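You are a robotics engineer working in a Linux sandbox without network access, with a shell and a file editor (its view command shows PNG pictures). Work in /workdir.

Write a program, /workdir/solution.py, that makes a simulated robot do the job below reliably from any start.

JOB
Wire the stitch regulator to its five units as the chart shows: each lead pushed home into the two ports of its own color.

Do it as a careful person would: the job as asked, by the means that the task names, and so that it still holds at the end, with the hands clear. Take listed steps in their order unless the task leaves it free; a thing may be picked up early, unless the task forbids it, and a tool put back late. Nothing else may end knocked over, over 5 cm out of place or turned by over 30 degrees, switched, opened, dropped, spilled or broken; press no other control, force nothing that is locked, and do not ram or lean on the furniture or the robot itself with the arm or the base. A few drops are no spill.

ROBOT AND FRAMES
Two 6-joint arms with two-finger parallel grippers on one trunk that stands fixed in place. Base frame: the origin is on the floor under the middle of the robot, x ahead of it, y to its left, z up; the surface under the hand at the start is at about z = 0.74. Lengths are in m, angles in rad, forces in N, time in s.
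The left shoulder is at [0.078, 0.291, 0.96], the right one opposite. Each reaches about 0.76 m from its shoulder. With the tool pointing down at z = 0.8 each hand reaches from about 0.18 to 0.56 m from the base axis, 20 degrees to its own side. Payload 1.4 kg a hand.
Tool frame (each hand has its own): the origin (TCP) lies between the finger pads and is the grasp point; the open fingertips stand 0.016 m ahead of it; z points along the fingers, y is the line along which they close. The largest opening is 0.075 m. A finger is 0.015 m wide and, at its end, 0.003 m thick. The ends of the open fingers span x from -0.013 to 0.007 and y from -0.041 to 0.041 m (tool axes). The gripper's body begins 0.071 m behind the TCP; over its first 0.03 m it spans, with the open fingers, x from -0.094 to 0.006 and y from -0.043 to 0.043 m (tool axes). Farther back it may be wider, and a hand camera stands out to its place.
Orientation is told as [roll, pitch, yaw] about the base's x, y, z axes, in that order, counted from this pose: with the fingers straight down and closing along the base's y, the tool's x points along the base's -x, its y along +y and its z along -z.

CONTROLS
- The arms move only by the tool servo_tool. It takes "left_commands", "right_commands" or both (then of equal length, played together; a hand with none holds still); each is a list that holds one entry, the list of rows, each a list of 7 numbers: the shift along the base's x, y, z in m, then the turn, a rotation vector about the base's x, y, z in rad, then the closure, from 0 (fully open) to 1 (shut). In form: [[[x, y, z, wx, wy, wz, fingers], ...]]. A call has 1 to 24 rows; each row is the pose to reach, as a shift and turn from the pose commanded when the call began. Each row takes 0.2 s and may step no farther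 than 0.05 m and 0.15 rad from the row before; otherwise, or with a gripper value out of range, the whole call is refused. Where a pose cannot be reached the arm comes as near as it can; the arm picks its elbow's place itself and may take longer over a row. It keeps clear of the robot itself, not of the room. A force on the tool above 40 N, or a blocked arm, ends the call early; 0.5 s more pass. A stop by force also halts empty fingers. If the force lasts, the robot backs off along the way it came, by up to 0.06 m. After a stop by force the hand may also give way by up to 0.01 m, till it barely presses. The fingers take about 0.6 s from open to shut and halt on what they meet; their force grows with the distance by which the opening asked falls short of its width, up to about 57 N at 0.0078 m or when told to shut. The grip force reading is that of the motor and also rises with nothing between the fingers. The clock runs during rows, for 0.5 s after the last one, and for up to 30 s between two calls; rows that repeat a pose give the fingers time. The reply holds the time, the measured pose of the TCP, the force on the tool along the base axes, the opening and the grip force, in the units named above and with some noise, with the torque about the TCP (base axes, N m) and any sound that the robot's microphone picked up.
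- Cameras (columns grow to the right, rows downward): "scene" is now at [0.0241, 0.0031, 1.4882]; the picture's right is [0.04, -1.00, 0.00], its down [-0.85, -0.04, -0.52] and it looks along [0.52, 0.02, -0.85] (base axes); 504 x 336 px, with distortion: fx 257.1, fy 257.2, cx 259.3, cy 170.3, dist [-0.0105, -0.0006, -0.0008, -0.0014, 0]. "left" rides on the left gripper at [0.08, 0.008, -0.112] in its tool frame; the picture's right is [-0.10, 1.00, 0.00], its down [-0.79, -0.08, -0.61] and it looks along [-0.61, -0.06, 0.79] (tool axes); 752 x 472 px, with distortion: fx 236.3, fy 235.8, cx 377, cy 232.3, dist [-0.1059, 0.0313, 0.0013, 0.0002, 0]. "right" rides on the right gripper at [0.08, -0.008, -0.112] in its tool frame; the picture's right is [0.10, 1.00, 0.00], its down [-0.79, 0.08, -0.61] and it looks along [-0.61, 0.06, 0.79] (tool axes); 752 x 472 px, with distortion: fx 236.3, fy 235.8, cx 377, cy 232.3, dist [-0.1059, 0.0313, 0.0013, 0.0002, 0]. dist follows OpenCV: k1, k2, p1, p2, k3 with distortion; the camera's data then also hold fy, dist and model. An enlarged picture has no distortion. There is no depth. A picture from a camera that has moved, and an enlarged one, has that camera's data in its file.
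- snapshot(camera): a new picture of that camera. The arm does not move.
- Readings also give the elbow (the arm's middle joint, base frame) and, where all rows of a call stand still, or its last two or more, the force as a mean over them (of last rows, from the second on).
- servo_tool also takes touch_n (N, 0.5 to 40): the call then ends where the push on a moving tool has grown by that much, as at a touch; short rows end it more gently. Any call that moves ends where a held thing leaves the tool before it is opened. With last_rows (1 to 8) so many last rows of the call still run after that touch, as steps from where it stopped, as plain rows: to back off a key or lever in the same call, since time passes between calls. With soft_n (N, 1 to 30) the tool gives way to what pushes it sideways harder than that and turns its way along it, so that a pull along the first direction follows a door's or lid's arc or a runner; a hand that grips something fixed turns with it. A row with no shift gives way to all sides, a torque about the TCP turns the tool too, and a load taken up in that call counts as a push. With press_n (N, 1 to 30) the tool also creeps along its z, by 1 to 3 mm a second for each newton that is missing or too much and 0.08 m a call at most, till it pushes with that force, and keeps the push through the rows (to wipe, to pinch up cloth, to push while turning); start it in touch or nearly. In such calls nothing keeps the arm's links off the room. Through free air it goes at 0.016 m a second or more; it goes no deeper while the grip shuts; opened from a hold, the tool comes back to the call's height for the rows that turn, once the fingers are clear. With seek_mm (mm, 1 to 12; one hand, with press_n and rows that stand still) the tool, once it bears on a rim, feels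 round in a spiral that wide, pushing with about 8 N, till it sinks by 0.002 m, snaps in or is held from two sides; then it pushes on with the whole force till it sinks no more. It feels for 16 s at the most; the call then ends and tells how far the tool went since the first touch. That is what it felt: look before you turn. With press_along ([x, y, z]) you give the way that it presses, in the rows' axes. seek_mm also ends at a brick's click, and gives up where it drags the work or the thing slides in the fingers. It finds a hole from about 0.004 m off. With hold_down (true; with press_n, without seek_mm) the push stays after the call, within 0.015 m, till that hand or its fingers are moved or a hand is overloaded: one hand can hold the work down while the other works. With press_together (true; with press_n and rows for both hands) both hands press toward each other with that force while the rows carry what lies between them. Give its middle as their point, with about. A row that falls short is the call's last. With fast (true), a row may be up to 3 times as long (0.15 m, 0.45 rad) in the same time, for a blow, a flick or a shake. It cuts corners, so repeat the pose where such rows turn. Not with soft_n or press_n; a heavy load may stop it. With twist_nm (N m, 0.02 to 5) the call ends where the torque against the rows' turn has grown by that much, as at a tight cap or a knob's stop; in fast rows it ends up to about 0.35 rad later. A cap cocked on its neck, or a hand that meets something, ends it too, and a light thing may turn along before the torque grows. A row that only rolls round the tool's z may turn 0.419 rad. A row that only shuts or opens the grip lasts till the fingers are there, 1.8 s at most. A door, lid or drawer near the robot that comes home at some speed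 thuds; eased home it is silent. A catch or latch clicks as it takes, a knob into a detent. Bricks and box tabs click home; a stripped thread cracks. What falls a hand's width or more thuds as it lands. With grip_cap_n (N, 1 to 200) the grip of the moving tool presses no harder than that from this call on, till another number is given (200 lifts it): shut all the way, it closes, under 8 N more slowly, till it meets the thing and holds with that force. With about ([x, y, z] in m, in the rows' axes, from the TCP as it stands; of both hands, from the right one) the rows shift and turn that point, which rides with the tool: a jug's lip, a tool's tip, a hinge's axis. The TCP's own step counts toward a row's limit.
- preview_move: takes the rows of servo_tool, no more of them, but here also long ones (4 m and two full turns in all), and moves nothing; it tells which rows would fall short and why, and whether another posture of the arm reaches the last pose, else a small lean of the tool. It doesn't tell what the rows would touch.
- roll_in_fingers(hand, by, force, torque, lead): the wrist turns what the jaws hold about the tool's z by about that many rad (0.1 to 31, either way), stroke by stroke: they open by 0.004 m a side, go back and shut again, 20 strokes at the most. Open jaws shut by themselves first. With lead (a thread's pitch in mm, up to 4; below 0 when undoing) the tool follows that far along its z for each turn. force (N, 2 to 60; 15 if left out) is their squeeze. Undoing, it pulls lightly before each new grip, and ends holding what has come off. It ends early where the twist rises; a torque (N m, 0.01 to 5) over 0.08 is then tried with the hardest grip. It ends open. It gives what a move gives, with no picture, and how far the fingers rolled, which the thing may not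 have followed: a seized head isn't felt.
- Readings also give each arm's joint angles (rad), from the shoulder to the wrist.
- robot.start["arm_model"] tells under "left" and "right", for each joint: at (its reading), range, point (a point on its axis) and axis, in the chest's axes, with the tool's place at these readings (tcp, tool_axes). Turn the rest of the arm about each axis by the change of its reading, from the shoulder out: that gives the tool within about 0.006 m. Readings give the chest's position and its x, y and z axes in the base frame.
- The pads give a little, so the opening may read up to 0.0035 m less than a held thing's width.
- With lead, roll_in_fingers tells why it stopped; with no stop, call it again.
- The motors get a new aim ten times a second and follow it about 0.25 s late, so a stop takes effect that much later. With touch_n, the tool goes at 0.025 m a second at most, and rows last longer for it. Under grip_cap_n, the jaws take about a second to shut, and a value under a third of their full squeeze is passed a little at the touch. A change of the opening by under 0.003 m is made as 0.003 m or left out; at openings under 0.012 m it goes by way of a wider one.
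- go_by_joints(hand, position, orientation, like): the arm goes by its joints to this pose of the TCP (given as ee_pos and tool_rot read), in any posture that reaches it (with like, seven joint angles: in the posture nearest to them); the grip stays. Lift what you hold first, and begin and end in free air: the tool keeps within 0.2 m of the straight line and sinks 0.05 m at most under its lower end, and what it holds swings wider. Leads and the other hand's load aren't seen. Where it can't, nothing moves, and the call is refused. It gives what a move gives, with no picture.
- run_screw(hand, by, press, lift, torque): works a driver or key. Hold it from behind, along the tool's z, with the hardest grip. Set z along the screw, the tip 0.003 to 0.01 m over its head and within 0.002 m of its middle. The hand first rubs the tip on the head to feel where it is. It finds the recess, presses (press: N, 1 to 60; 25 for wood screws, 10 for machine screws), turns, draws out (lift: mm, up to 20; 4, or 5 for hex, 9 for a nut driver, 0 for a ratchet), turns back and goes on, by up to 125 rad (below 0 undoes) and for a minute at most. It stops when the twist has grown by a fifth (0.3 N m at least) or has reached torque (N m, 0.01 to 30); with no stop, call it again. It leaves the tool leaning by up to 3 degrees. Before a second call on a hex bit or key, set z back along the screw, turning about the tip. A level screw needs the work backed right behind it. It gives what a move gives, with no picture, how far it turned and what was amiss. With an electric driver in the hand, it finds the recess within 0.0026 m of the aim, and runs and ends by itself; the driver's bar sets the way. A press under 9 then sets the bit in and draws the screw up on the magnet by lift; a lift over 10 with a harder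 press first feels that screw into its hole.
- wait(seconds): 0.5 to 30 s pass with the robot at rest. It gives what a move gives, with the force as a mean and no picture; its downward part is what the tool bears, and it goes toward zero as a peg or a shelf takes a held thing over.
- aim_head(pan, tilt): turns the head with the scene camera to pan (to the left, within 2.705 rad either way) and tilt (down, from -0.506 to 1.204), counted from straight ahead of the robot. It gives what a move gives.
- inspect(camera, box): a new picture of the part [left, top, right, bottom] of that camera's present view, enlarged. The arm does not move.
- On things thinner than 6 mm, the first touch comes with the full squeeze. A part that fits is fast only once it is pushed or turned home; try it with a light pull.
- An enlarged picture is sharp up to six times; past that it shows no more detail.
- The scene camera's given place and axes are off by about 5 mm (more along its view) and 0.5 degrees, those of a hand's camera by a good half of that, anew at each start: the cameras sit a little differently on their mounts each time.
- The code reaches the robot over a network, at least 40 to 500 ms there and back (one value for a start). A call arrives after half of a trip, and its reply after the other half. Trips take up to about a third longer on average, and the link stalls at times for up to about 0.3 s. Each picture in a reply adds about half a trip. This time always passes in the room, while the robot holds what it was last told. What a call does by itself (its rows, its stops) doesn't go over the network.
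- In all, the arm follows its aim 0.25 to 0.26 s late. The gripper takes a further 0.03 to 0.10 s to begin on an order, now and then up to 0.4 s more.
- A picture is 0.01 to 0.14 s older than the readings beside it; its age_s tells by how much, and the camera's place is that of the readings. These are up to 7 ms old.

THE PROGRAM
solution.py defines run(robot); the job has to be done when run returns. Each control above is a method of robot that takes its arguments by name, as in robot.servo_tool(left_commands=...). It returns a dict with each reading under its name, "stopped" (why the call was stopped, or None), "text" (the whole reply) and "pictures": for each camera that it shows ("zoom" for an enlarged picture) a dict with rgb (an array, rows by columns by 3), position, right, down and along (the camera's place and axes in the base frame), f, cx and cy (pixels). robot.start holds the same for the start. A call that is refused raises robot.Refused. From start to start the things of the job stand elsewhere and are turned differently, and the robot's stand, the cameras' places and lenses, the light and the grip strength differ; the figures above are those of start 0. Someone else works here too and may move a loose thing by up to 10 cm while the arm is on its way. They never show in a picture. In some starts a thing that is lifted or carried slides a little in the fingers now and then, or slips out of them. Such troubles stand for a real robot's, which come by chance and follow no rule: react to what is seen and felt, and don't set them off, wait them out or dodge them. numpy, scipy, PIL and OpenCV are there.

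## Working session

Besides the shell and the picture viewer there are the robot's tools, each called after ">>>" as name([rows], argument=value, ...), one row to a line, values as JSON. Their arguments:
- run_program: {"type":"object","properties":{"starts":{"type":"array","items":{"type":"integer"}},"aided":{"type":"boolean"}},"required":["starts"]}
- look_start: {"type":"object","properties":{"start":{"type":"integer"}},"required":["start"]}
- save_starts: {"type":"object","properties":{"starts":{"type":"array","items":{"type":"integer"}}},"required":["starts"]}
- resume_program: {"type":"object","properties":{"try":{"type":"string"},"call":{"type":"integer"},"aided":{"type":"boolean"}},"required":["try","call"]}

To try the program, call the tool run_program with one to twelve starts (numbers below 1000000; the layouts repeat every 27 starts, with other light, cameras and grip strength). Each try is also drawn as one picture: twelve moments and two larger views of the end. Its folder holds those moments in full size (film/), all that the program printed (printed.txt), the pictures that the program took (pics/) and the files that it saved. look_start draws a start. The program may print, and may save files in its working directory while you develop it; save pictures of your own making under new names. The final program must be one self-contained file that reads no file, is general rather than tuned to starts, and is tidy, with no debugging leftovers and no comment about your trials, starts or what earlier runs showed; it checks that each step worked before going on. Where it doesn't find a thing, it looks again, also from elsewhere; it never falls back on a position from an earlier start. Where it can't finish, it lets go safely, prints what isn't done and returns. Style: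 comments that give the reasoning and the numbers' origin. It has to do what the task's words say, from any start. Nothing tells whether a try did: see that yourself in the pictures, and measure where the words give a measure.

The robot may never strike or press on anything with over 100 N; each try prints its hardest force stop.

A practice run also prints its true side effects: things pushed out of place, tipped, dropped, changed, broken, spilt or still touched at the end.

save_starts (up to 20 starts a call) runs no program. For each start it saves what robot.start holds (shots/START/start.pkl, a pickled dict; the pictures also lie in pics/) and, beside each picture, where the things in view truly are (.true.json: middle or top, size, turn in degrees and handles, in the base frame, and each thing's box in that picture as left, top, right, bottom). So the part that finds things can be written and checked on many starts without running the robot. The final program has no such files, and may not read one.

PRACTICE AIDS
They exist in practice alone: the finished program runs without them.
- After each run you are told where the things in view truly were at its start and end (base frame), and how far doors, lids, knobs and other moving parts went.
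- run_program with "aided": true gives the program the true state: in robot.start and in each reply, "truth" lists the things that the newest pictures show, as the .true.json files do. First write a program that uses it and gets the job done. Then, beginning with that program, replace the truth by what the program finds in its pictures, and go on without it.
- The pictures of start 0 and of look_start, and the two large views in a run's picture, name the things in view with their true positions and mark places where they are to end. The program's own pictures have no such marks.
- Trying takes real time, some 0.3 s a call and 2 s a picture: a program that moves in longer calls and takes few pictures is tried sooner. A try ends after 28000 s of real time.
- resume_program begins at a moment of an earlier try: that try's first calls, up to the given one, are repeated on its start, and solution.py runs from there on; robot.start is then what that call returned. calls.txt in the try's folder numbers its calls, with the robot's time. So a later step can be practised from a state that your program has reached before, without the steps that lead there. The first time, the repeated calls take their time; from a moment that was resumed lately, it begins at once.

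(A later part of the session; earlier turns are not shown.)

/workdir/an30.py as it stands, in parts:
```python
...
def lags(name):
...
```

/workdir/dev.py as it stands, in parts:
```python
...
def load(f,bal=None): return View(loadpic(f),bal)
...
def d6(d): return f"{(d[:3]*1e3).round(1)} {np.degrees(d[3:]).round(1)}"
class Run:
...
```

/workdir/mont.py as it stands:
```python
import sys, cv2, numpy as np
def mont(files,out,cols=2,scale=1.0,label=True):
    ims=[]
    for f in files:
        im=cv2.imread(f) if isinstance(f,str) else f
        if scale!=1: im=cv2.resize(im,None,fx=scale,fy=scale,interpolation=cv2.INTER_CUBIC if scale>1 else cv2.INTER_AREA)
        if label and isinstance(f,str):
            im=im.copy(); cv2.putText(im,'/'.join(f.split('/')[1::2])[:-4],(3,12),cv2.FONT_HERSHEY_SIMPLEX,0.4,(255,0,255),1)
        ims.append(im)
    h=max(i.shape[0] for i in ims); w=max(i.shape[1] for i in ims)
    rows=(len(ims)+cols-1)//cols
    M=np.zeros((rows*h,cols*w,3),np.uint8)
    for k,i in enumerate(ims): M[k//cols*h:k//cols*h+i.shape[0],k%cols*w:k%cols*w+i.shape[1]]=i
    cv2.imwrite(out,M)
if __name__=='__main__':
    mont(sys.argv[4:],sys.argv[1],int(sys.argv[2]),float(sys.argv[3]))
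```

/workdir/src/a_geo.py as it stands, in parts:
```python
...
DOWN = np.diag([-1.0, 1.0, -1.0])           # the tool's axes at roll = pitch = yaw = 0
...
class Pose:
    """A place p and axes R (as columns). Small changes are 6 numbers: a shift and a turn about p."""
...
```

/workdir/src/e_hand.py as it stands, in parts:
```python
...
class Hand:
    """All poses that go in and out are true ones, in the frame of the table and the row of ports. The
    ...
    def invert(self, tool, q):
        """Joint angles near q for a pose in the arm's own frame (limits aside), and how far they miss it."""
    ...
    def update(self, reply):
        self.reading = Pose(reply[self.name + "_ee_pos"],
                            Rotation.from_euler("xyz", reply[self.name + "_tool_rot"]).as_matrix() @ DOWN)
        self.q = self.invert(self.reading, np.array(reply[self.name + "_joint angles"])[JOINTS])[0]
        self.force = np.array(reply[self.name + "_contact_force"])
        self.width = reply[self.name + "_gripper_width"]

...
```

```bash
cd /workdir && sed -n '/^377 STEP/,/SETBACK/p;/^477 STEP/,/SETBACK/p;/^817 STEP/,/SETBACK/p' runs/029_start1/notes.txt | cut -c1-170; sed -n '/^116 STEP/,/SETBACK/p;/^197 STEP/,/SETBACK/p;/^344 STEP/,/released/p' runs/029_start5/notes.txt | cut -c1-170
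```

```text
377 STEP 4.1 left yellow (-135,316 128) A 15 -> (-80,190 45)
379   see yellow [-133.6  316.1  -33.7] [  0.8   0.5 128.2] 1.0 err [ 2. -5.  1.] -1
381   see yellow [-133.6  316.1  -33.5] [  1.5   1.  128.5] 0.92 err [ 2. -5.  2.] -1
383   see yellow [-133.5  317.   -34. ] [  2.2   0.4 128.9] 1.0 err [ 2. -4.  1.] -0
383   grasp miss [-6.8 -4.9  1. ] [ 1.1 -0.1  1. ]
385   see yellow [-134.1  317.8  -34.3] [  3.   -0.1 129.1] 0.99 err [ 1. -3.  1.] -0
385   grasp miss [-6.7 -5.9  1.2] [0.6 0.3 0.1]
387   see yellow [-134.5  316.6  -33.4] [  2.6   0.3 128.8] 0.99 err [ 1. -4.  2.] -1
389   see yellow [-133.9  317.2  -34. ] [  2.8   0.  128.9] 0.99 err [ 1. -4.  1.] -0
389   grasp miss [-5.1 -4.4  0.6] [-0.4 -0.8  0.7]
391   see yellow [-133.4  317.1  -34.1] [  3.   -0.3 128.9] 0.98 err [ 2. -4.  1.] -0
391   grasp miss [-5.6 -5.3  0.7] [ 1.1 -0.3  0.1]
391 SETBACK the fingers did not get round the plug
477 STEP 0.7 left black (-105,378 84) A 35 -> 0
479   see black [-104.9  381.8  -35.8] [-0.7 -0.8 86.6] 0.97 err [ 1.  1. -1.] 0
481   see black [-103.8  382.1  -34.9] [-0.1 -1.  85.2] 0.89 err [2. 1. 0.] -1
483   see black [-104.4  381.1  -34.5] [ 0.1 -0.4 86.4] 0.96 err [ 1. -0.  1.] -0
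483   grasp miss [ 0.2 -7.8  0.5] [-0.2 -1.2  2.5]
485   see black [-104.2  381.4  -34.2] [ 0.1 -0.4 86.3] 0.91 err [2. 0. 1.] -0
485   grasp miss [ 0.2 -5.4  0.2] [ 3.5 -0.7 -0.6]
487   see black [-103.8  381.   -34.5] [-0.1 -0.8 86.2] 0.94 err [ 2. -0.  0.] -0
489   see black [-104.3  379.5  -34. ] [ 0.8 -0.2 88.9] 0.93 err [ 1. -1.  1.] 0
489   grasp miss [ 1.7 -7.6  1.7] [ 0.2 -0.3  1.4]
491   see black [-103.   378.6  -34.3] [ 0.1 -0.4 87.3] 0.91 err [ 3. -2.  1.] -1
491   grasp miss [ 0.7 -8.2  1.4] [-3.   0.8  0.3]
491 SETBACK the fingers did not get round the plug
817 STEP 3.5 left green (-169,-35 214) A 15 -> (-144,-21 285)
820   see green [-168.8  -38.5  -33.8] [   1.4   -1.1 -145.9] 1.0 err [-0. -6.  1.] -0
822   see green [-169.4  -38.8  -33.9] [   0.5   -1.8 -146.1] 1.0 err [-1. -6.  1.] -1
824   see green [-168.5  -39.5  -33.2] [   0.9   -1.5 -144. ] 0.96 err [-1. -6.  2.] -0
824   grasp miss [-5.8  5.6 -1.1] [-1.2  1.4  1.1]
826   see green [-169.7  -40.5  -34.2] [  -0.1   -2.7 -144.2] 0.99 err [-2. -7.  1.] -1
826   grasp miss [-6.7  6.4 -0.2] [ 1.4 -1.4 -0.5]
828   see green [-169.7  -39.3  -33.3] [   0.7   -2.2 -143.9] 1.0 err [-2. -6.  2.] -0
830   see green [-169.5  -39.9  -34.3] [  -0.2   -2.7 -143.9] 0.99 err [-2. -7.  1.] -0
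830   grasp miss [-4.9  6.4  2.1] [0.  0.7 0.5]
832   see green [-169.3  -40.   -34.2] [  -0.3   -2.9 -144. ] 0.99 err [-1. -7.  1.] -0
832   grasp miss [-5.6  6.6  2.2] [ 0.9 -1.2 -0.1]
832 SETBACK the fingers did not get round the plug
116 STEP 0.9 right blue (-84,-191 330) A 35 -> 8
118   see blue [ -87.8 -188.8  -29.7] [  4.6  -3.7 -29.3] 0.93 err [-6. -4.  1.] -1
120   see blue [ -87.  -188.3  -29.8] [  4.1  -4.2 -29.5] 0.9 err [-5. -4.  1.] -1
122   see blue [ -86.1 -188.1  -30.2] [  3.2  -4.5 -29.8] 0.94 err [-4. -4.  1.] -1
122   grasp miss [ 0.3 -1.6  0.1] [-0.7 -1.1  1.2]
123   width 0.0168 held [-4.7  0.  17.6] [180.  -30.4 180. ] seen [-4.7  1.6 17.6] [-176.7  -30.4 -179.5]
125   hold [ 1.1  0.2 -1.1] [-0.9 -0.2 -0. ] 1.0 0.0168
125 SETBACK the plug sits badly in the fingers
197 STEP 1.2 right blue (-131,-222 304) A 35 -> 8
199   see blue [-133.  -219.3  -31.3] [ -0.4  -0.2 -59.3] 0.6 err [-6. -3.  1.] -5
201   see blue [-135.6 -214.9  -28. ] [  8.2   8.6 -55. ] 0.56 err [-8.  1.  4.] -0
203   see blue [-129.1 -222.5  -32.8] [ 21.1  -2.2 -55.2] 0.76 err [-2. -7. -1.] -1
203   grasp miss [-9.  -1.9  4. ] [ 0.4 -0.1  1.3]
205   see blue [-128.2 -224.   -32.2] [ 21.2  -2.6 -54.7] 0.86 err [-1. -8. -0.] -0
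205   grasp miss [-1.2 -1.6 -2.2] [-0.1  0.3  0.8]
206   width 0.0206 held [-7.2  0.  16.5] [180.  -32.2 180. ] seen [-7.2  1.8 16.5] [-158.1  -32.2  179.3]
206 SETBACK the fingers do not hold the plug alone
344 STEP 0.9 right blue (-130,-251 316) A 35 -> 8
346   see blue [-129.6 -250.6  -34.3] [  0.3  -1.1 -42.9] 0.91 err [-3. -6. -0.] -0
348   see blue [-129.3 -250.4  -33.7] [  0.7  -0.9 -42.9] 0.81 err [-3. -6.  0.] -0
350   see blue [-128.7 -250.2  -33.5] [  0.8  -0.8 -43. ] 0.93 err [-3. -5.  1.] -0
350   grasp miss [1.2 0.1 0.3] [ 0.  -0.7  0.8]
351   width 0.0171 held [-3.6 -0.  17.3] [180.  -34.6 180. ] seen [-3.6 -0.2 17.3] [-179.6  -34.6 -179.9]
353   hold [-0.7  0.2  1.8] [-0.3  1.9 -0. ] 0.88 0.0171
356   slid? [-0. -0. -0.] [ 0.  0. -0.] 0.74 0.0171
358   at 13 [-8.4  0.7  3. ] [ 0.4 -0.5 -0.7] [-2.  -1.1  1.3]  true [-3.  6.  3.] -92.0 91
359   at 4 [-2.5 -1.   2.1] [ 0.3 -0.4 -0.8] [-1.9 -0.4  0.9]  true [4. 4. 1.] -93.0 91
360   in [-1.5 -0.2 -1.6] [-0.2  0.9  0.4] [-4.8 -1.3  2.1]  true [ 5.  5. -2.] -91.0 90
362   feel 0 [ 2.4  0.9 -0.2] [0.4 0.4 0.2] [-5.6 -1.   1.8]  true [7. 6. 0.] -91.0 90
364   at 4 [-2.2 -1.2  1.4] [-0.5 -0.2  0.5] [-4.  -1.6  1.3]  true [5. 4. 1.] -91.0 90
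365   in [-1.7  0.4 -0.1] [-0.1  0.8  0.7] [-5.4 -1.2  2.9]  true [5. 5. 0.] -90.0 89
367   feel 0 [2.7 0.7 0.3] [-0.1  0.1  0.6] [-3.7 -1.2  0.6]  true [8. 6. 0.] -90.0 90
368   push 19 [6.9 0.7 0.4] [0.2 0.1 0.6] [-2.7  0.6 -0.7] snap true [13.  6.  0.] -90.0 90
371   released true [13.  6.  0.] -90.0 90
```

```bash
cd /workdir && cat an30.py; cat > an33.py <<'E'
import sys
from dev import *
R=Run(sys.argv[1]); a,b=int(sys.argv[2]),int(sys.argv[3])
class Rb: pass
st=pickle.load(open('shots/%d/start.pkl'%(int(sys.argv[1].split('start')[1])%27),'rb'))
rb=Rb(); rb.start=st
H={n:Hand(rb,n,st['arm_model'][n]) for n in ('left','right')}
cmd={}
for n,name,k,r in R.log:
    if name=='go_by_joints':
        cmd[k['hand']]=Pose(k['position'],Rotation.from_euler('xyz',k['orientation']).as_matrix()@DOWN)
    if name=='servo_tool':
        h='left' if 'left_commands' in k else 'right'; rows=np.array(k[h+'_commands'][0]); hd=H[h]; hd.update(r)
        if h in cmd:
            cmd[h]=cmd[h]+rows[-1,:6]
            if a<=n<=b: print(n,h[0],len(rows),'q',hd.q.round(2),'lag',((hd.invert(cmd[h],hd.q)[0]-hd.q)*1e3).round(0),d6(cmd[h]-hd.reading),r['stopped'] or '')
E
python3 an33.py 029_start1 377 392;python3 an33.py 029_start1 477 492; python3 an33.py 029_start1 817 833
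```

```text
exec(open('dev.py').read())
import sys
class FR:
    def __init__(s,n): s.start=pickle.load(open(f'shots/{n}/start.pkl','rb'))
def lags(name):
    r=Run(name); n=int(name.split('start')[1]); fr=FR(n if n<14 else 0)
    H={k:Hand(fr,k,fr.start['arm_model'][k]) for k in('left','right')}
    known={k:False for k in H}; out=[]
    tags={int(l.split()[0]):l.split('[')[0][len(l.split()[0]):].strip() for l in r.notes if l[:1].isdigit() and '[' in l and 'LAYOUT' not in l}
    for n,fn,k,rep in r.log:
        if fn=='go_by_joints':
            h=H[k['hand']]; h.update(rep); h.command=Pose(k['position'],Rotation.from_euler('xyz',k['orientation']).as_matrix()@DOWN); known[h.name]=True
        if fn=='servo_tool':
            nm='left' if 'left_commands' in k else 'right'; h=H[nm]; rows=np.array(k[nm+'_commands'][0]); q0=h.q.copy(); c0=h.invert(h.command,q0)[0]; C=h.command
            h.update(rep); h.command=C+rows[-1,:6]
            if rep['stopped']: known[nm]=False
            if known[nm]:
                c=h.invert(h.command,h.q)[0]; out.append(dict(n=n,hand=nm,dq=h.q-q0,dc=c-c0,lag=c-h.q,lag0=c0-q0,q=h.q.copy(),tag=tags.get(n+1,''),held=rows[-1,6]>0.9,force=h.force))
    return out
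if __name__=='__main__':
    for name in sys.argv[1:]:
        print(name)
        for o in lags(name):
            if o['tag'] in('at 13','at 4','in'): print(o['n'],o['hand'][0],o['tag'].ljust(5),'dq',(o['dq']*1e3).round().astype(int),'lag',(o['lag']*1e3).round(1),'miss',((np.sign(o['lag'])*FRICTION-o['lag'])*1e3).round(1))
378 l 24 q [-0.31  0.49  1.94  0.89  1.84  1.95] lag [-13.  -4.  40. -36. -16.  -8.] [-6.8 -0.8 -6.8] [-1.  -0.2  0.5] 
380 l 4 q [-0.31  0.56  1.96  0.79  1.84  1.95] lag [-13.  -8.  43. -39. -16. -15.] [-7.4 -1.1 -5.8] [-1.  -0.3  0. ] 
382 l 5 q [-0.31  0.59  1.97  0.73  1.84  1.95] lag [-12.  -3.  37. -34. -13.  -3.] [-7.  -0.6 -5.8] [-0.7 -0.2  0.6] 
384 l 4 q [-0.31  0.59  1.97  0.73  1.84  1.96] lag [-14. -23.  36. -33.   0.  -5.] [-3.9  3.5  0.6] [ 0.3 -1.   0.5] 
386 l 4 q [-0.31  0.56  1.97  0.78  1.84  1.96] lag [-16. -32.  27. -17. -13. -15.] [-2.6  2.   4.7] [-0.5 -1.2  0.2] 
388 l 4 q [-0.31  0.59  1.98  0.73  1.84  1.95] lag [-11.  -4.  36. -34.   3. -11.] [-7.6  1.7 -5.1] [0.  0.1 0. ] 
390 l 3 q [-0.31  0.59  1.97  0.73  1.84  1.96] lag [-15. -24.  36. -32. -15. -13.] [-3.3  0.9  1.1] [-0.6 -1.3  0.2] 
392 l 23 q [-0.   -0.31  1.67  1.28  1.59  0.01] lag [ -1. -19.  -4.  23. -12. -10.] [-7.4 -1.3  3.5] [-0.3  0.  -0.8] 
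478 l 17 q [-0.29  0.48  2.04  0.43  2.16  1.11] lag [-11.   3.  24. -14.  -0.   0.] [-8.3  1.6 -5.8] [-0.2  0.7  0.6] 
480 l 4 q [-0.29  0.57  2.03  0.39  2.16  1.16] lag [-12.  -3.  22. -33.  -4.  -4.] [-2.7  2.9 -2.9] [-0.  -0.7  0.4] 
482 l 4 q [-0.3   0.6   2.03  0.3   2.15  1.13] lag [-12.  -1.  36. -36. -16. -15.] [-7.9 -0.4 -6.5] [-0.8  0.2 -0.2] 
484 l 3 q [-0.3   0.6   2.03  0.31  2.16  1.15] lag [ -7. -20.  26.  -9.   1.   5.] [-5.7  1.   2.1] [ 0.1 -0.3  0.6] 
486 l 4 q [-0.29  0.57  2.03  0.37  2.16  1.16] lag [-11. -29.  23. -16. -18.  -7.] [-1.3  1.   4.7] [-0.6 -1.3  0.1] 
488 l 4 q [-0.29  0.6   2.03  0.31  2.15  1.14] lag [ -9.   4.  31. -28. -16. -13.] [-8.2 -1.5 -7.7] [-1.   0.6 -0.3] 
490 l 4 q [-0.28  0.62  2.    0.36  2.17  1.21] lag [ -5.  -2.  19. -15.  -3.  -2.] [-4.4 -0.  -2.7] [-0.2  0.1  0.2] 
492 l 18 q [ 0.   -0.3   1.68  1.28  1.59  0.01] lag [ -2.  -7.  -9.  28. -15. -11.] [-6.3 -1.5  2.2] [-0.5  0.7 -0.9] 
818 l 24 q [ 0.67  0.53  1.75  1.02  1.33 -1.87] lag [ 17.   1.  36. -27.  17.   4.] [-7.1  2.1 -8.1] [ 1.2 -0.1 -0.9] 
819 l 3 q [ 0.67  0.58  1.79  0.93  1.33 -1.87] lag [ 16.  -1.  35. -27.  17.   5.] [-7.1  2.4 -6.9] [ 1.1 -0.2 -0.8] 
821 l 4 q [ 0.68  0.64  1.8   0.84  1.34 -1.86] lag [ 16.  -1.  37. -31.  15.  23.] [-7.9  2.8 -6.9] [ 1.2 -0.2  0.2] 
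823 l 5 q [ 0.68  0.68  1.82  0.77  1.34 -1.85] lag [ 14.  -3.  34. -27.  11.  21.] [-7.5  2.4 -5.1] [ 0.9 -0.1  0.3] 
825 l 4 q [ 0.68  0.68  1.82  0.76  1.34 -1.82] lag [ 15. -25.  29. -21.  -0.  26.] [-5.4 -2.1  3.1] [-0.3 -0.6  0.6] 
827 l 4 q [ 0.69  0.64  1.82  0.81  1.34 -1.81] lag [ 16. -26.  18.  -9.  13.  21.] [-2.7 -1.8  5.4] [ 0.2 -1.1  0.2] 
829 l 4 q [ 0.69  0.67  1.83  0.77  1.33 -1.81] lag [ 14.   1.  35. -28.   1.  23.] [-9.4  1.7 -6.7] [0.6 0.4 0.5] 
831 l 4 q [ 0.69  0.67  1.82  0.76  1.34 -1.8 ] lag [ 14. -18.  34. -28.  13.  19.] [-4.8  0.5 -0.3] [ 0.4 -0.9  0.1] 
833 l 24 q [ 0.01 -0.32  1.69  1.27  1.59  0.01] lag [ -8. -16.  -9.  31.   4.   6.] [-8.   2.3  3.8] [0.  0.3 0.9] 
```

```bash
cd /workdir && python3 an33.py 029_start1 0 420 | grep " l " | awk '{print}' | cut -c1-150 | sed -n '1,200p' | grep -E "^(3[0-9][0-9]|[0-9]|2[0-9]|3[0-9]|9[0-9]) " | tail -52; python3 - <<'E'
from dev import *
R=Run('029_start1')
for n,name,k,r in R.log:
    if 346<=n<=377 and name=='servo_tool' and n in (366,368,370,371,372,373): print(n,r['text'][:600])
E
```

```text
93 l 2 q [ 0.96  1.02  1.18  0.58  1.44 -0.31] lag [ 4. 21. -1. -7. -7. -5.] [ -3.9   0.1 -10.1] [ 0.4  0.7 -0.6] 
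94 l 12 q [0.91 1.   1.16 0.66 1.74 0.37] lag [ -4.  16.   7. -13.   7.   7.] [ 0.9  3.4 -9.3] [0.6 0.1 0.7] 
95 l 5 q [0.89 1.13 0.95 0.73 1.73 0.36] lag [ -3.  26. -24.   7.  -3.  -6.] [ 1.5  0.7 -7.1] [ 0.4  0.4 -0.2] 
96 l 3 q [0.9  1.13 0.95 0.73 1.73 0.36] lag [-2.  1. -1.  0. -1. -2.] [ 0.6  0.6 -0.5] [0.  0.1 0. ] 
97 l 5 q [0.89 1.07 0.88 0.86 1.73 0.36] lag [ -1. -14. -24.  17.   1.   2.] [ 3.2 -3.2 13.6] [-1.  -0.8  0.2] 
98 l 17 q [-0.01 -0.32  1.68  1.33  1.59  0.02] lag [-0. -8. -9.  5. -7. -0.] [-0.9 -1.2  3.8] [-0.4 -0.7 -0.2] 
312 l 12 q [-0.2   0.51  1.92  0.53  1.5  -0.35] lag [ -8.   6.  22.  -8.   5. -13.] [-8.4  2.6 -6.6] [ 0.2  1.2 -0.2] 
314 l 4 q [-0.2   0.58  1.93  0.44  1.49 -0.36] lag [ -9.  10.  20.  -9. -10. -14.] [-8.1  0.6 -7.4] [-0.7  1.  -0.3] 
316 l 5 q [-0.2   0.62  1.95  0.39  1.49 -0.36] lag [ -9.   6.  20.  -9. -10. -12.] [-7.4  0.8 -5.6] [-0.6  0.8 -0.3] 
318 l 2 q [-0.2   0.62  1.94  0.39  1.49 -0.36] lag [ -9.   4.  21. -11.  -9. -12.] [-7.2  0.8 -5.2] [-0.5  0.7 -0.3] 
319 l 23 q [-0.05  0.33  2.37  0.57  1.83  1.79] lag [ -7.  -7.  35. -27. -12.  -4.] [-7.6 -0.7 -3.7] [-0.7  0.1  0.3] 
320 l 5 q [0.03 0.38 2.35 0.57 1.83 1.88] lag [  5.   6.  25. -52. -21.   2.] [ 0.3 -4.9 -5.7] [-1.2 -1.2  0. ] 
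321 l 3 q [0.03 0.39 2.34 0.58 1.84 1.89] lag [ -4.  -1.  15. -16.  -4.  -4.] [-2.7  0.2 -2. ] [-0.3 -0.1  0.1] 
322 l 5 q [0.03 0.25 2.25 0.81 1.84 1.89] lag [ -5. -31.  17.  -7.  -4.  -3.] [-0.8  0.6  4.1] [-0.3 -1.2  0.1] 
323 l 19 q [ 0.   -0.32  1.68  1.29  1.6   0.03] lag [-12. -14.  -7.  22. -19. -16.] [-6.1  0.4  3.5] [-0.5  0.1 -0.6] 
331 l 12 q [-0.03  0.56  1.83  0.77  1.61  0.29] lag [ -9.  10.  19.  -9. -15.   1.] [-6.6  0.2 -6.4] [-0.9  1.1  0.6] 
333 l 4 q [-0.04  0.62  1.85  0.7   1.61  0.35] lag [ -9.   9.  23. -16.   3.   2.] [-6.9  2.9 -6.9] [0.1 0.9 0.6] 
335 l 5 q [-0.04  0.65  1.86  0.64  1.61  0.35] lag [ -9.  10.  23. -14. -11.  -8.] [-7.9  1.1 -6.9] [-0.7  1.1  0.1] 
337 l 2 q [-0.04  0.65  1.86  0.64  1.61  0.35] lag [ -7.   7.  24. -13. -11.  -8.] [-7.8  0.6 -5.9] [-0.7  1.  -0.1] 
338 l 21 q [-0.26  0.49  2.09  0.66  1.5  -1.81] lag [ -4.   3.  30. -24.  16.  -8.] [-7.5  1.9 -5.6] [ 0.7  0.6 -0.3] 
339 l 5 q [-0.33  0.54  2.06  0.63  1.51 -1.88] lag [ -8.   1.  16. -26.  16. -11.] [-2.3  4.5 -2.9] [ 1.  -0.2 -0.2] 
340 l 3 q [-0.33  0.54  2.04  0.64  1.51 -1.88] lag [ -1.  -1.  14. -13.   4.  -0.] [-3.   0.2 -2.1] [0.2 0.1 0. ] 
341 l 5 q [-0.33  0.44  1.96  0.83  1.51 -1.88] lag [ -2. -29.  15.  -2.   3.  -3.] [-1.4  0.8  6.1] [ 0.5 -0.8 -0.1] 
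342 l 18 q [-0.   -0.31  1.67  1.3   1.59  0.02] lag [ -1. -20.  -1.  22.   7.   2.] [-7.4  1.3  3. ] [0.3 0.  0.3] 
346 l 20 q [-0.02  0.63  1.77  1.02  1.   -1.9 ] lag [  4.   3.  28. -20.  13.  -8.] [-6.1  0.6 -6.9] [ 0.6  0.3 -0.8] 
348 l 4 q [-0.02  0.69  1.77  0.96  1.01 -1.91] lag [ -0.  -3.  35. -36.  14.  -0.] [-5.1  2.3 -6.8] [ 0.8 -0.2 -0.2] 
350 l 5 q [-0.02  0.73  1.78  0.89  1.01 -1.9 ] lag [  3.  -1.  39. -32.  15.   7.] [-8.6  1.3 -7.4] [ 0.9  0.6 -0.1] 
352 l 4 q [-0.01  0.73  1.78  0.88  1.01 -1.9 ] lag [  4. -21.  34. -20.  16.  -6.] [-5.   1.  -0.1] [ 0.8 -0.5 -0.7] 
354 l 4 q [-0.01  0.7   1.78  0.91  1.   -1.9 ] lag [  7. -29.  28.  -1.   0.  16.] [-6.3 -2.2  5.1] [0.2 0.3 0.3] 
356 l 4 q [-0.02  0.73  1.78  0.89  1.01 -1.9 ] lag [ -1.  -2.  29. -23.  16.  -1.] [-6.   2.8 -5.3] [ 0.8  0.2 -0.3] 
358 l 2 q [-0.02  0.73  1.79  0.89  1.01 -1.9 ] lag [ -1.  -1.  27. -17.  16.  -3.] [-6.7  2.9 -5.2] [ 0.8  0.4 -0.3] 
359 l 5 q [-0.02  0.67  1.73  1.    1.01 -1.9 ] lag [ -0. -32.  16.  -8.  16.   4.] [0.6 2.8 6.7] [ 1.  -1.2 -0. ] 
361 l 19 q [0.45 0.45 2.12 0.07 1.85 0.4 ] lag [ 2.  2. 22. -8.  3. 12.] [-6.7  2.2 -5.6] [0.2 0.7 0.5] 
364 l 4 q [0.43 0.5  2.07 0.07 1.83 0.39] lag [ -5.   1.  -2.   2. -17.  -7.] [-0.  -0.4 -0.5] [-0.5  0.4 -0.5] 
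366 l 4 q [0.42 0.52 2.03 0.07 1.82 0.38] lag [ -4.   5.  -3.  13. -19.  -7.] [-2.9 -0.2 -2.6] [-0.3  1.2 -0.7] 
367 l 4 q [0.41 0.54 1.99 0.11 1.81 0.37] lag [ -4.   4.   4.  -6. -18.  -9.] [-1.1 -0.7 -2.4] [-0.5  0.4 -0.7] 
368 l 9 q [0.41 0.55 1.99 0.09 1.81 0.36] lag [ -2. -19.   4. -52.   3.   1.] [12.8 -4.2 11.4] [-1.4 -3.6  0.3] 
370 l 13 q [0.4  0.57 1.96 0.11 1.81 0.35] lag [ -6.  -7. -15. -52.   3.   3.] [18.3 -4.1 11.7] [-1.6 -4.   0.6] 
371 l 2 q [0.4  0.57 1.95 0.12 1.81 0.35] lag [ -1.   0.   5. -11.   1.   1.] [ 0.8  0.2 -0.4] [-0.1 -0.3  0.1] 
372 l 3 q [0.4  0.57 1.95 0.12 1.81 0.35] lag [ 0. -0.  7. -0. -0. -0.] [-2.5  1.  -1.8] [ 0.1  0.3 -0. ] 
373 l 5 q [0.41 0.44 1.95 0.25 1.82 0.36] lag [  7. -30.  17.  11.   5.  12.] [-5.3 -0.6  6.2] [-0.2 -0.2  0.3] 
374 l 11 q [ 0.   -0.31  1.67  1.31  1.59  0.03] lag [-12. -19.   2.  20. -15. -12.] [-7.4  0.9  2.1] [-0.5  0.2 -0.3] 
378 l 24 q [-0.31  0.49  1.94  0.89  1.84  1.95] lag [-13.  -4.  40. -36. -16.  -8.] [-6.8 -0.8 -6.8] [-1.  -0.2  0.5] 
380 l 4 q [-0.31  0.56  1.96  0.79  1.84  1.95] lag [-13.  -8.  43. -39. -16. -15.] [-7.4 -1.1 -5.8] [-1.  -0.3  0. ] 
382 l 5 q [-0.31  0.59  1.97  0.73  1.84  1.95] lag [-12.  -3.  37. -34. -13.  -3.] [-7.  -0.6 -5.8] [-0.7 -0.2  0.6] 
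384 l 4 q [-0.31  0.59  1.97  0.73  1.84  1.96] lag [-14. -23.  36. -33.   0.  -5.] [-3.9  3.5  0.6] [ 0.3 -1.   0.5] 
386 l 4 q [-0.31  0.56  1.97  0.78  1.84  1.96] lag [-16. -32.  27. -17. -13. -15.] [-2.6  2.   4.7] [-0.5 -1.2  0.2] 
388 l 4 q [-0.31  0.59  1.98  0.73  1.84  1.95] lag [-11.  -4.  36. -34.   3. -11.] [-7.6  1.7 -5.1] [0.  0.1 0. ] 
390 l 3 q [-0.31  0.59  1.97  0.73  1.84  1.96] lag [-15. -24.  36. -32. -15. -13.] [-3.3  0.9  1.1] [-0.6 -1.3  0.2] 
392 l 23 q [-0.   -0.31  1.67  1.28  1.59  0.01] lag [ -1. -19.  -4.  23. -12. -10.] [-7.4 -1.3  3.5] [-0.3  0.  -0.8] 
396 l 14 q [-0.25  0.5   1.94  0.75  1.54 -1.12] lag [ -5.   9.  22. -14.  14. -10.] [-7.2  2.6 -6.4] [ 0.5  1.1 -0.3] 
398 l 4 q [-0.25  0.55  1.96  0.67  1.54 -1.13] lag [ -4.   8.  26. -17.  20.  -8.] [-8.8  2.7 -6.4] [ 0.8  1.2 -0.3] 
366 clock: 544.9
left_ee_pos: [0.4531, 0.1532, 0.7891]
left_tool_rot: [0.024, -0.564, 0.017]
left_contact_force: [-2.4, 0.3, 0.8]
left_torque: [-0.05, 0.02, 0.07]
left_gripper_width: 0.0167
left_grasp_force: 51.6
left_joint angles: [0.419, 0.524, 0.0, 2.032, 0.075, 1.82, 0.377]
left_elbow: [0.1991, 0.2381, 1.1891]
right_ee_pos: [0.2968, -0.295, 1.0854]
right_tool_rot: [0.042, -0.457, -0.03]
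right_contact_force: [-0.4, -0.3, -0.4]
right_torque: [0.0, 0.0, 0.04]
right_gripper_width: 0.0358
right_grasp_force: 0.0
right_joint angles: [-0.005, -0.3, 0.0, 1.669, 1.316, 1.539, 0.023]
right_elbow: [0.0021
368 clock: 548.8
left_ee_pos: [0.462, 0.154, 0.788]
left_tool_rot: [0.026, -0.562, 0.014]
left_contact_force: [-2.0, 0.3, 0.3]
left_torque: [0.04, 0.02, -0.01]
left_gripper_width: 0.0167
left_grasp_force: 52.2
left_joint angles: [0.407, 0.55, 0.0, 1.991, 0.089, 1.815, 0.365]
left_elbow: [0.2048, 0.2371, 1.185]
right_ee_pos: [0.2968, -0.295, 1.0854]
right_tool_rot: [0.042, -0.457, -0.03]
right_contact_force: [0.0, 0.0, 0.2]
right_torque: [0.01, 0.0, 0.0]
right_gripper_width: 0.0358
right_grasp_force: 0.1
right_joint angles: [-0.005, -0.3, 0.0, 1.669, 1.316, 1.541, 0.021]
right_elbow: [0.0021, -0.29
370 clock: 552.2
left_ee_pos: [0.4685, 0.1542, 0.788]
left_tool_rot: [0.028, -0.557, 0.009]
left_contact_force: [-7.9, 0.2, 2.8]
left_torque: [-0.01, -0.22, 0.11]
left_gripper_width: 0.0167
left_grasp_force: 52.1
left_joint angles: [0.398, 0.567, 0.0, 1.958, 0.106, 1.806, 0.353]
left_elbow: [0.2089, 0.2371, 1.1831]
right_ee_pos: [0.2968, -0.295, 1.0854]
right_tool_rot: [0.042, -0.457, -0.028]
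right_contact_force: [0.0, -1.1, -0.8]
right_torque: [0.05, -0.03, -0.02]
right_gripper_width: 0.0358
right_grasp_force: 0.0
right_joint angles: [-0.005, -0.3, 0.0, 1.669, 1.316, 1.541, 0.021]
right_elbow: [0
371 clock: 553.2
left_ee_pos: [0.4677, 0.154, 0.7884]
left_tool_rot: [0.031, -0.551, 0.005]
left_contact_force: [-3.5, 0.1, 2.3]
left_torque: [-0.04, -0.1, 0.06]
left_gripper_width: 0.0167
left_grasp_force: 51.7
left_joint angles: [0.4, 0.567, 0.0, 1.955, 0.115, 1.808, 0.353]
left_elbow: [0.2089, 0.2371, 1.1831]
right_ee_pos: [0.2968, -0.295, 1.0854]
right_tool_rot: [0.042, -0.457, -0.03]
right_contact_force: [-0.3, -0.3, 1.0]
right_torque: [0.03, -0.04, 0.0]
right_gripper_width: 0.0358
right_grasp_force: 0.1
right_joint angles: [-0.005, -0.3, 0.0, 1.669, 1.316, 1.541, 0.021]
right_elbow: [0.0021,
372 clock: 554.4
left_ee_pos: [0.4702, 0.153, 0.7902]
left_tool_rot: [0.028, -0.557, 0.007]
left_contact_force: [-1.7, -0.4, 1.7]
left_mean force: [-1.83, 0.73, 0.71]
left_torque: [0.03, 0.05, 0.01]
left_gripper_width: 0.0358
left_grasp_force: 0.0
left_joint angles: [0.4, 0.569, 0.0, 1.946, 0.117, 1.808, 0.353]
left_elbow: [0.2091, 0.2369, 1.1821]
right_ee_pos: [0.2968, -0.295, 1.0854]
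right_tool_rot: [0.042, -0.457, -0.028]
right_contact_force: [0.2, -0.6, 0.3]
right_mean force: [-0.53, -0.09, -0.16]
right_torque: [0.02, -0.06, 0.0]
right_gripper_width: 0.0358
right_grasp_force: 0.0
right_joint a
373 clock: 555.9
left_ee_pos: [0.4575, 0.1547, 0.8307]
left_tool_rot: [0.04, -0.553, 0.0]
left_contact_force: [1.6, 0.3, -2.0]
left_torque: [-0.01, -0.05, -0.02]
left_gripper_width: 0.0358
left_grasp_force: 0.1
left_joint angles: [0.412, 0.443, 0.0, 1.95, 0.248, 1.82, 0.36]
left_elbow: [0.182, 0.2469, 1.199]
right_ee_pos: [0.2968, -0.295, 1.0854]
right_tool_rot: [0.042, -0.457, -0.028]
right_contact_force: [-0.7, 0.6, -0.3]
right_torque: [0.02, -0.05, 0.0]
right_gripper_width: 0.0358
right_grasp_force: 0.1
right_joint angles: [-0.005, -0.3, 0.0, 1.669, 1.316, 1.541, 0.021]
right_elbow: [0.0021, -0
```

```bash
cd /workdir && cat > an34.py <<'E'
import sys
from an30 import *
import matplotlib; matplotlib.use('Agg'); import matplotlib.pyplot as plt
names=sys.argv[1:]
fig,ax=plt.subplots(len(names)*2,6,figsize=(17,2.0*len(names)*2))
for r,name in enumerate(names):
    O=lags(name)
    for hi,h in enumerate(('left','right')):
        o=[x for x in O if x['hand']==h and not x['held'] and np.abs(x['dq']).max()>0.02]
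        for j in range(6):
            s=[x for x in o if abs(x['dq'][j])>0.015]
            a=ax[2*r+hi,j]; a.scatter([x['n'] for x in s],[x['lag'][j]*1e3 for x in s],c=['r' if x['dq'][j]>0 else 'b' for x in s],s=6); a.set_ylim(-45,45); a.grid(); a.set_title(f'{name} {h} j{j}',fontsize=8)
plt.tight_layout(); plt.savefig('o.png',dpi=80)
E
python3 an34.py 029_start1 029_start0 029_start5 029_start2
```

```text
Traceback (most recent call last):
  File "/workdir/an34.py", line 3, in <module>
    import matplotlib; matplotlib.use('Agg'); import matplotlib.pyplot as plt
    ^^^^^^^^^^^^^^^^^
ModuleNotFoundError: No module named 'matplotlib'
```

View /workdir/o.png

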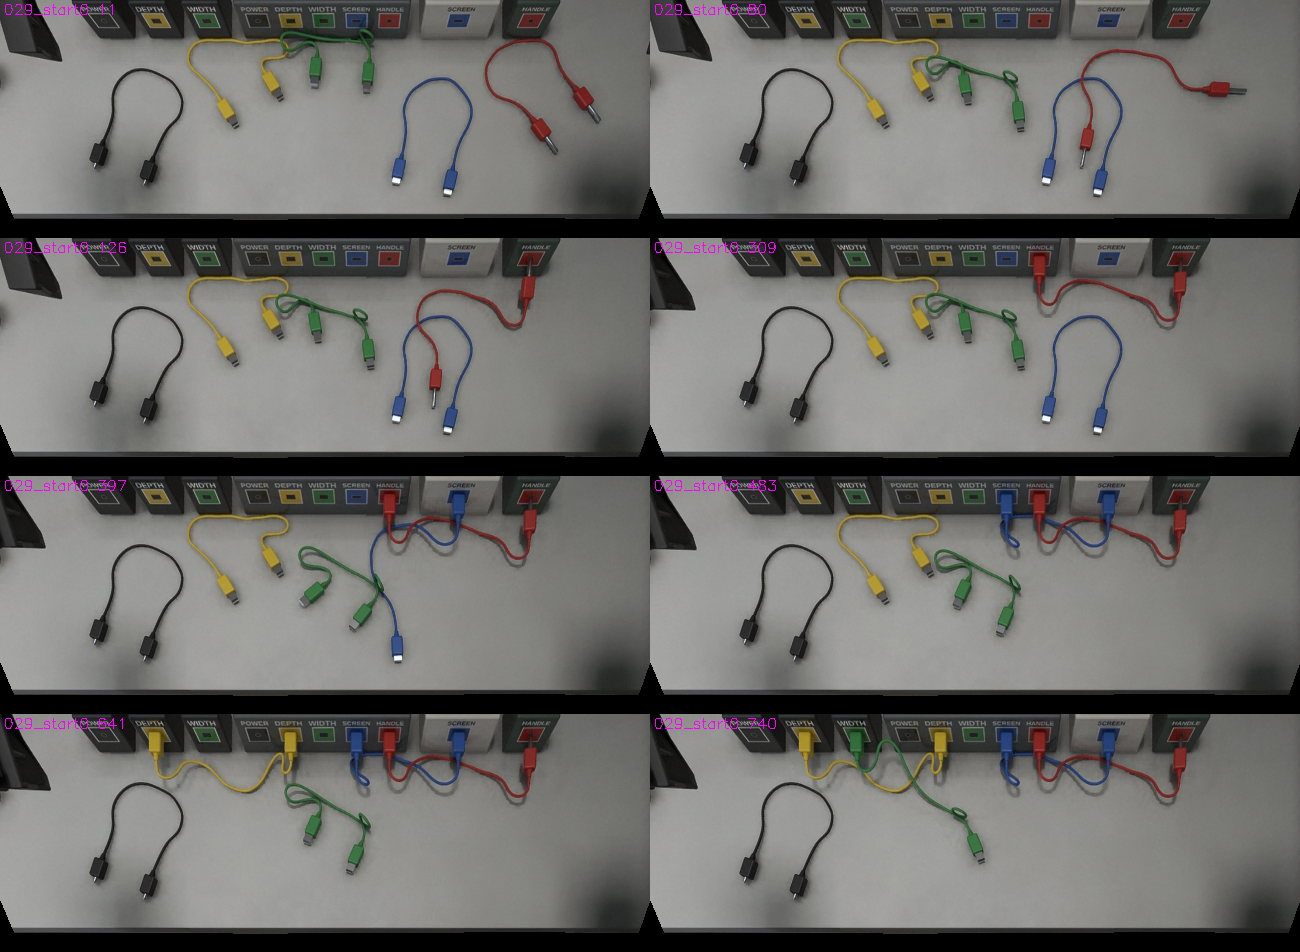

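```bash
cd /workdir && cat >> dev.py <<'E'
def scatter(x,y,c=None,xl=None,yl=None,title='',size=(220,130),grid=10):
    im=np.full((size[1],size[0],3),255,'u1'); x=np.array(x,float); y=np.array(y,float)
    xl=xl or ((x.min(),x.max()+1e-9) if len(x) else (0,1)); yl=yl or (y.min(),y.max()+1e-9)
    f=lambda a,b:(int((a-xl[0])/(xl[1]-xl[0])*(size[0]-1)),int((yl[1]-b)/(yl[1]-yl[0])*(size[1]-1)))
    for g in np.arange(np.ceil(yl[0]/grid)*grid,yl[1],grid): cv2.line(im,f(xl[0],g),f(xl[1],g),(120,)*3 if abs(g)<1e-9 else (220,)*3)
    for i in range(len(x)): cv2.circle(im,f(x[i],y[i]),1,c[i] if c else (0,0,0),-1)
    cv2.putText(im,title,(2,10),cv2.FONT_HERSHEY_SIMPLEX,0.35,(0,100,0),1); cv2.rectangle(im,(0,0),(size[0]-1,size[1]-1),(0,0,0)); return im
E
cat > an34.py <<'E'
import sys
from an30 import *
rows=[]
for name in sys.argv[1:]:
    O=lags(name)
    for h in ('left','right'):
        o=[x for x in O if x['hand']==h and not x['held']]
        row=[]
        for j in range(6):
            s=[x for x in o if abs(x['dq'][j])>0.015]
            row.append(scatter([x['n'] for x in s],[x['lag'][j]*1e3 for x in s],[(0,0,255) if x['dq'][j]>0 else (255,0,0) for x in s],(0,920),(-45,45),f'{name} {h} j{j}',(200,110)))
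        rows.append(np.hstack(row))
cv2.imwrite('o.png',np.vstack(rows))
E
python3 an34.py 029_start1 029_start0 029_start5 029_start2
```

```text
(no output)
```

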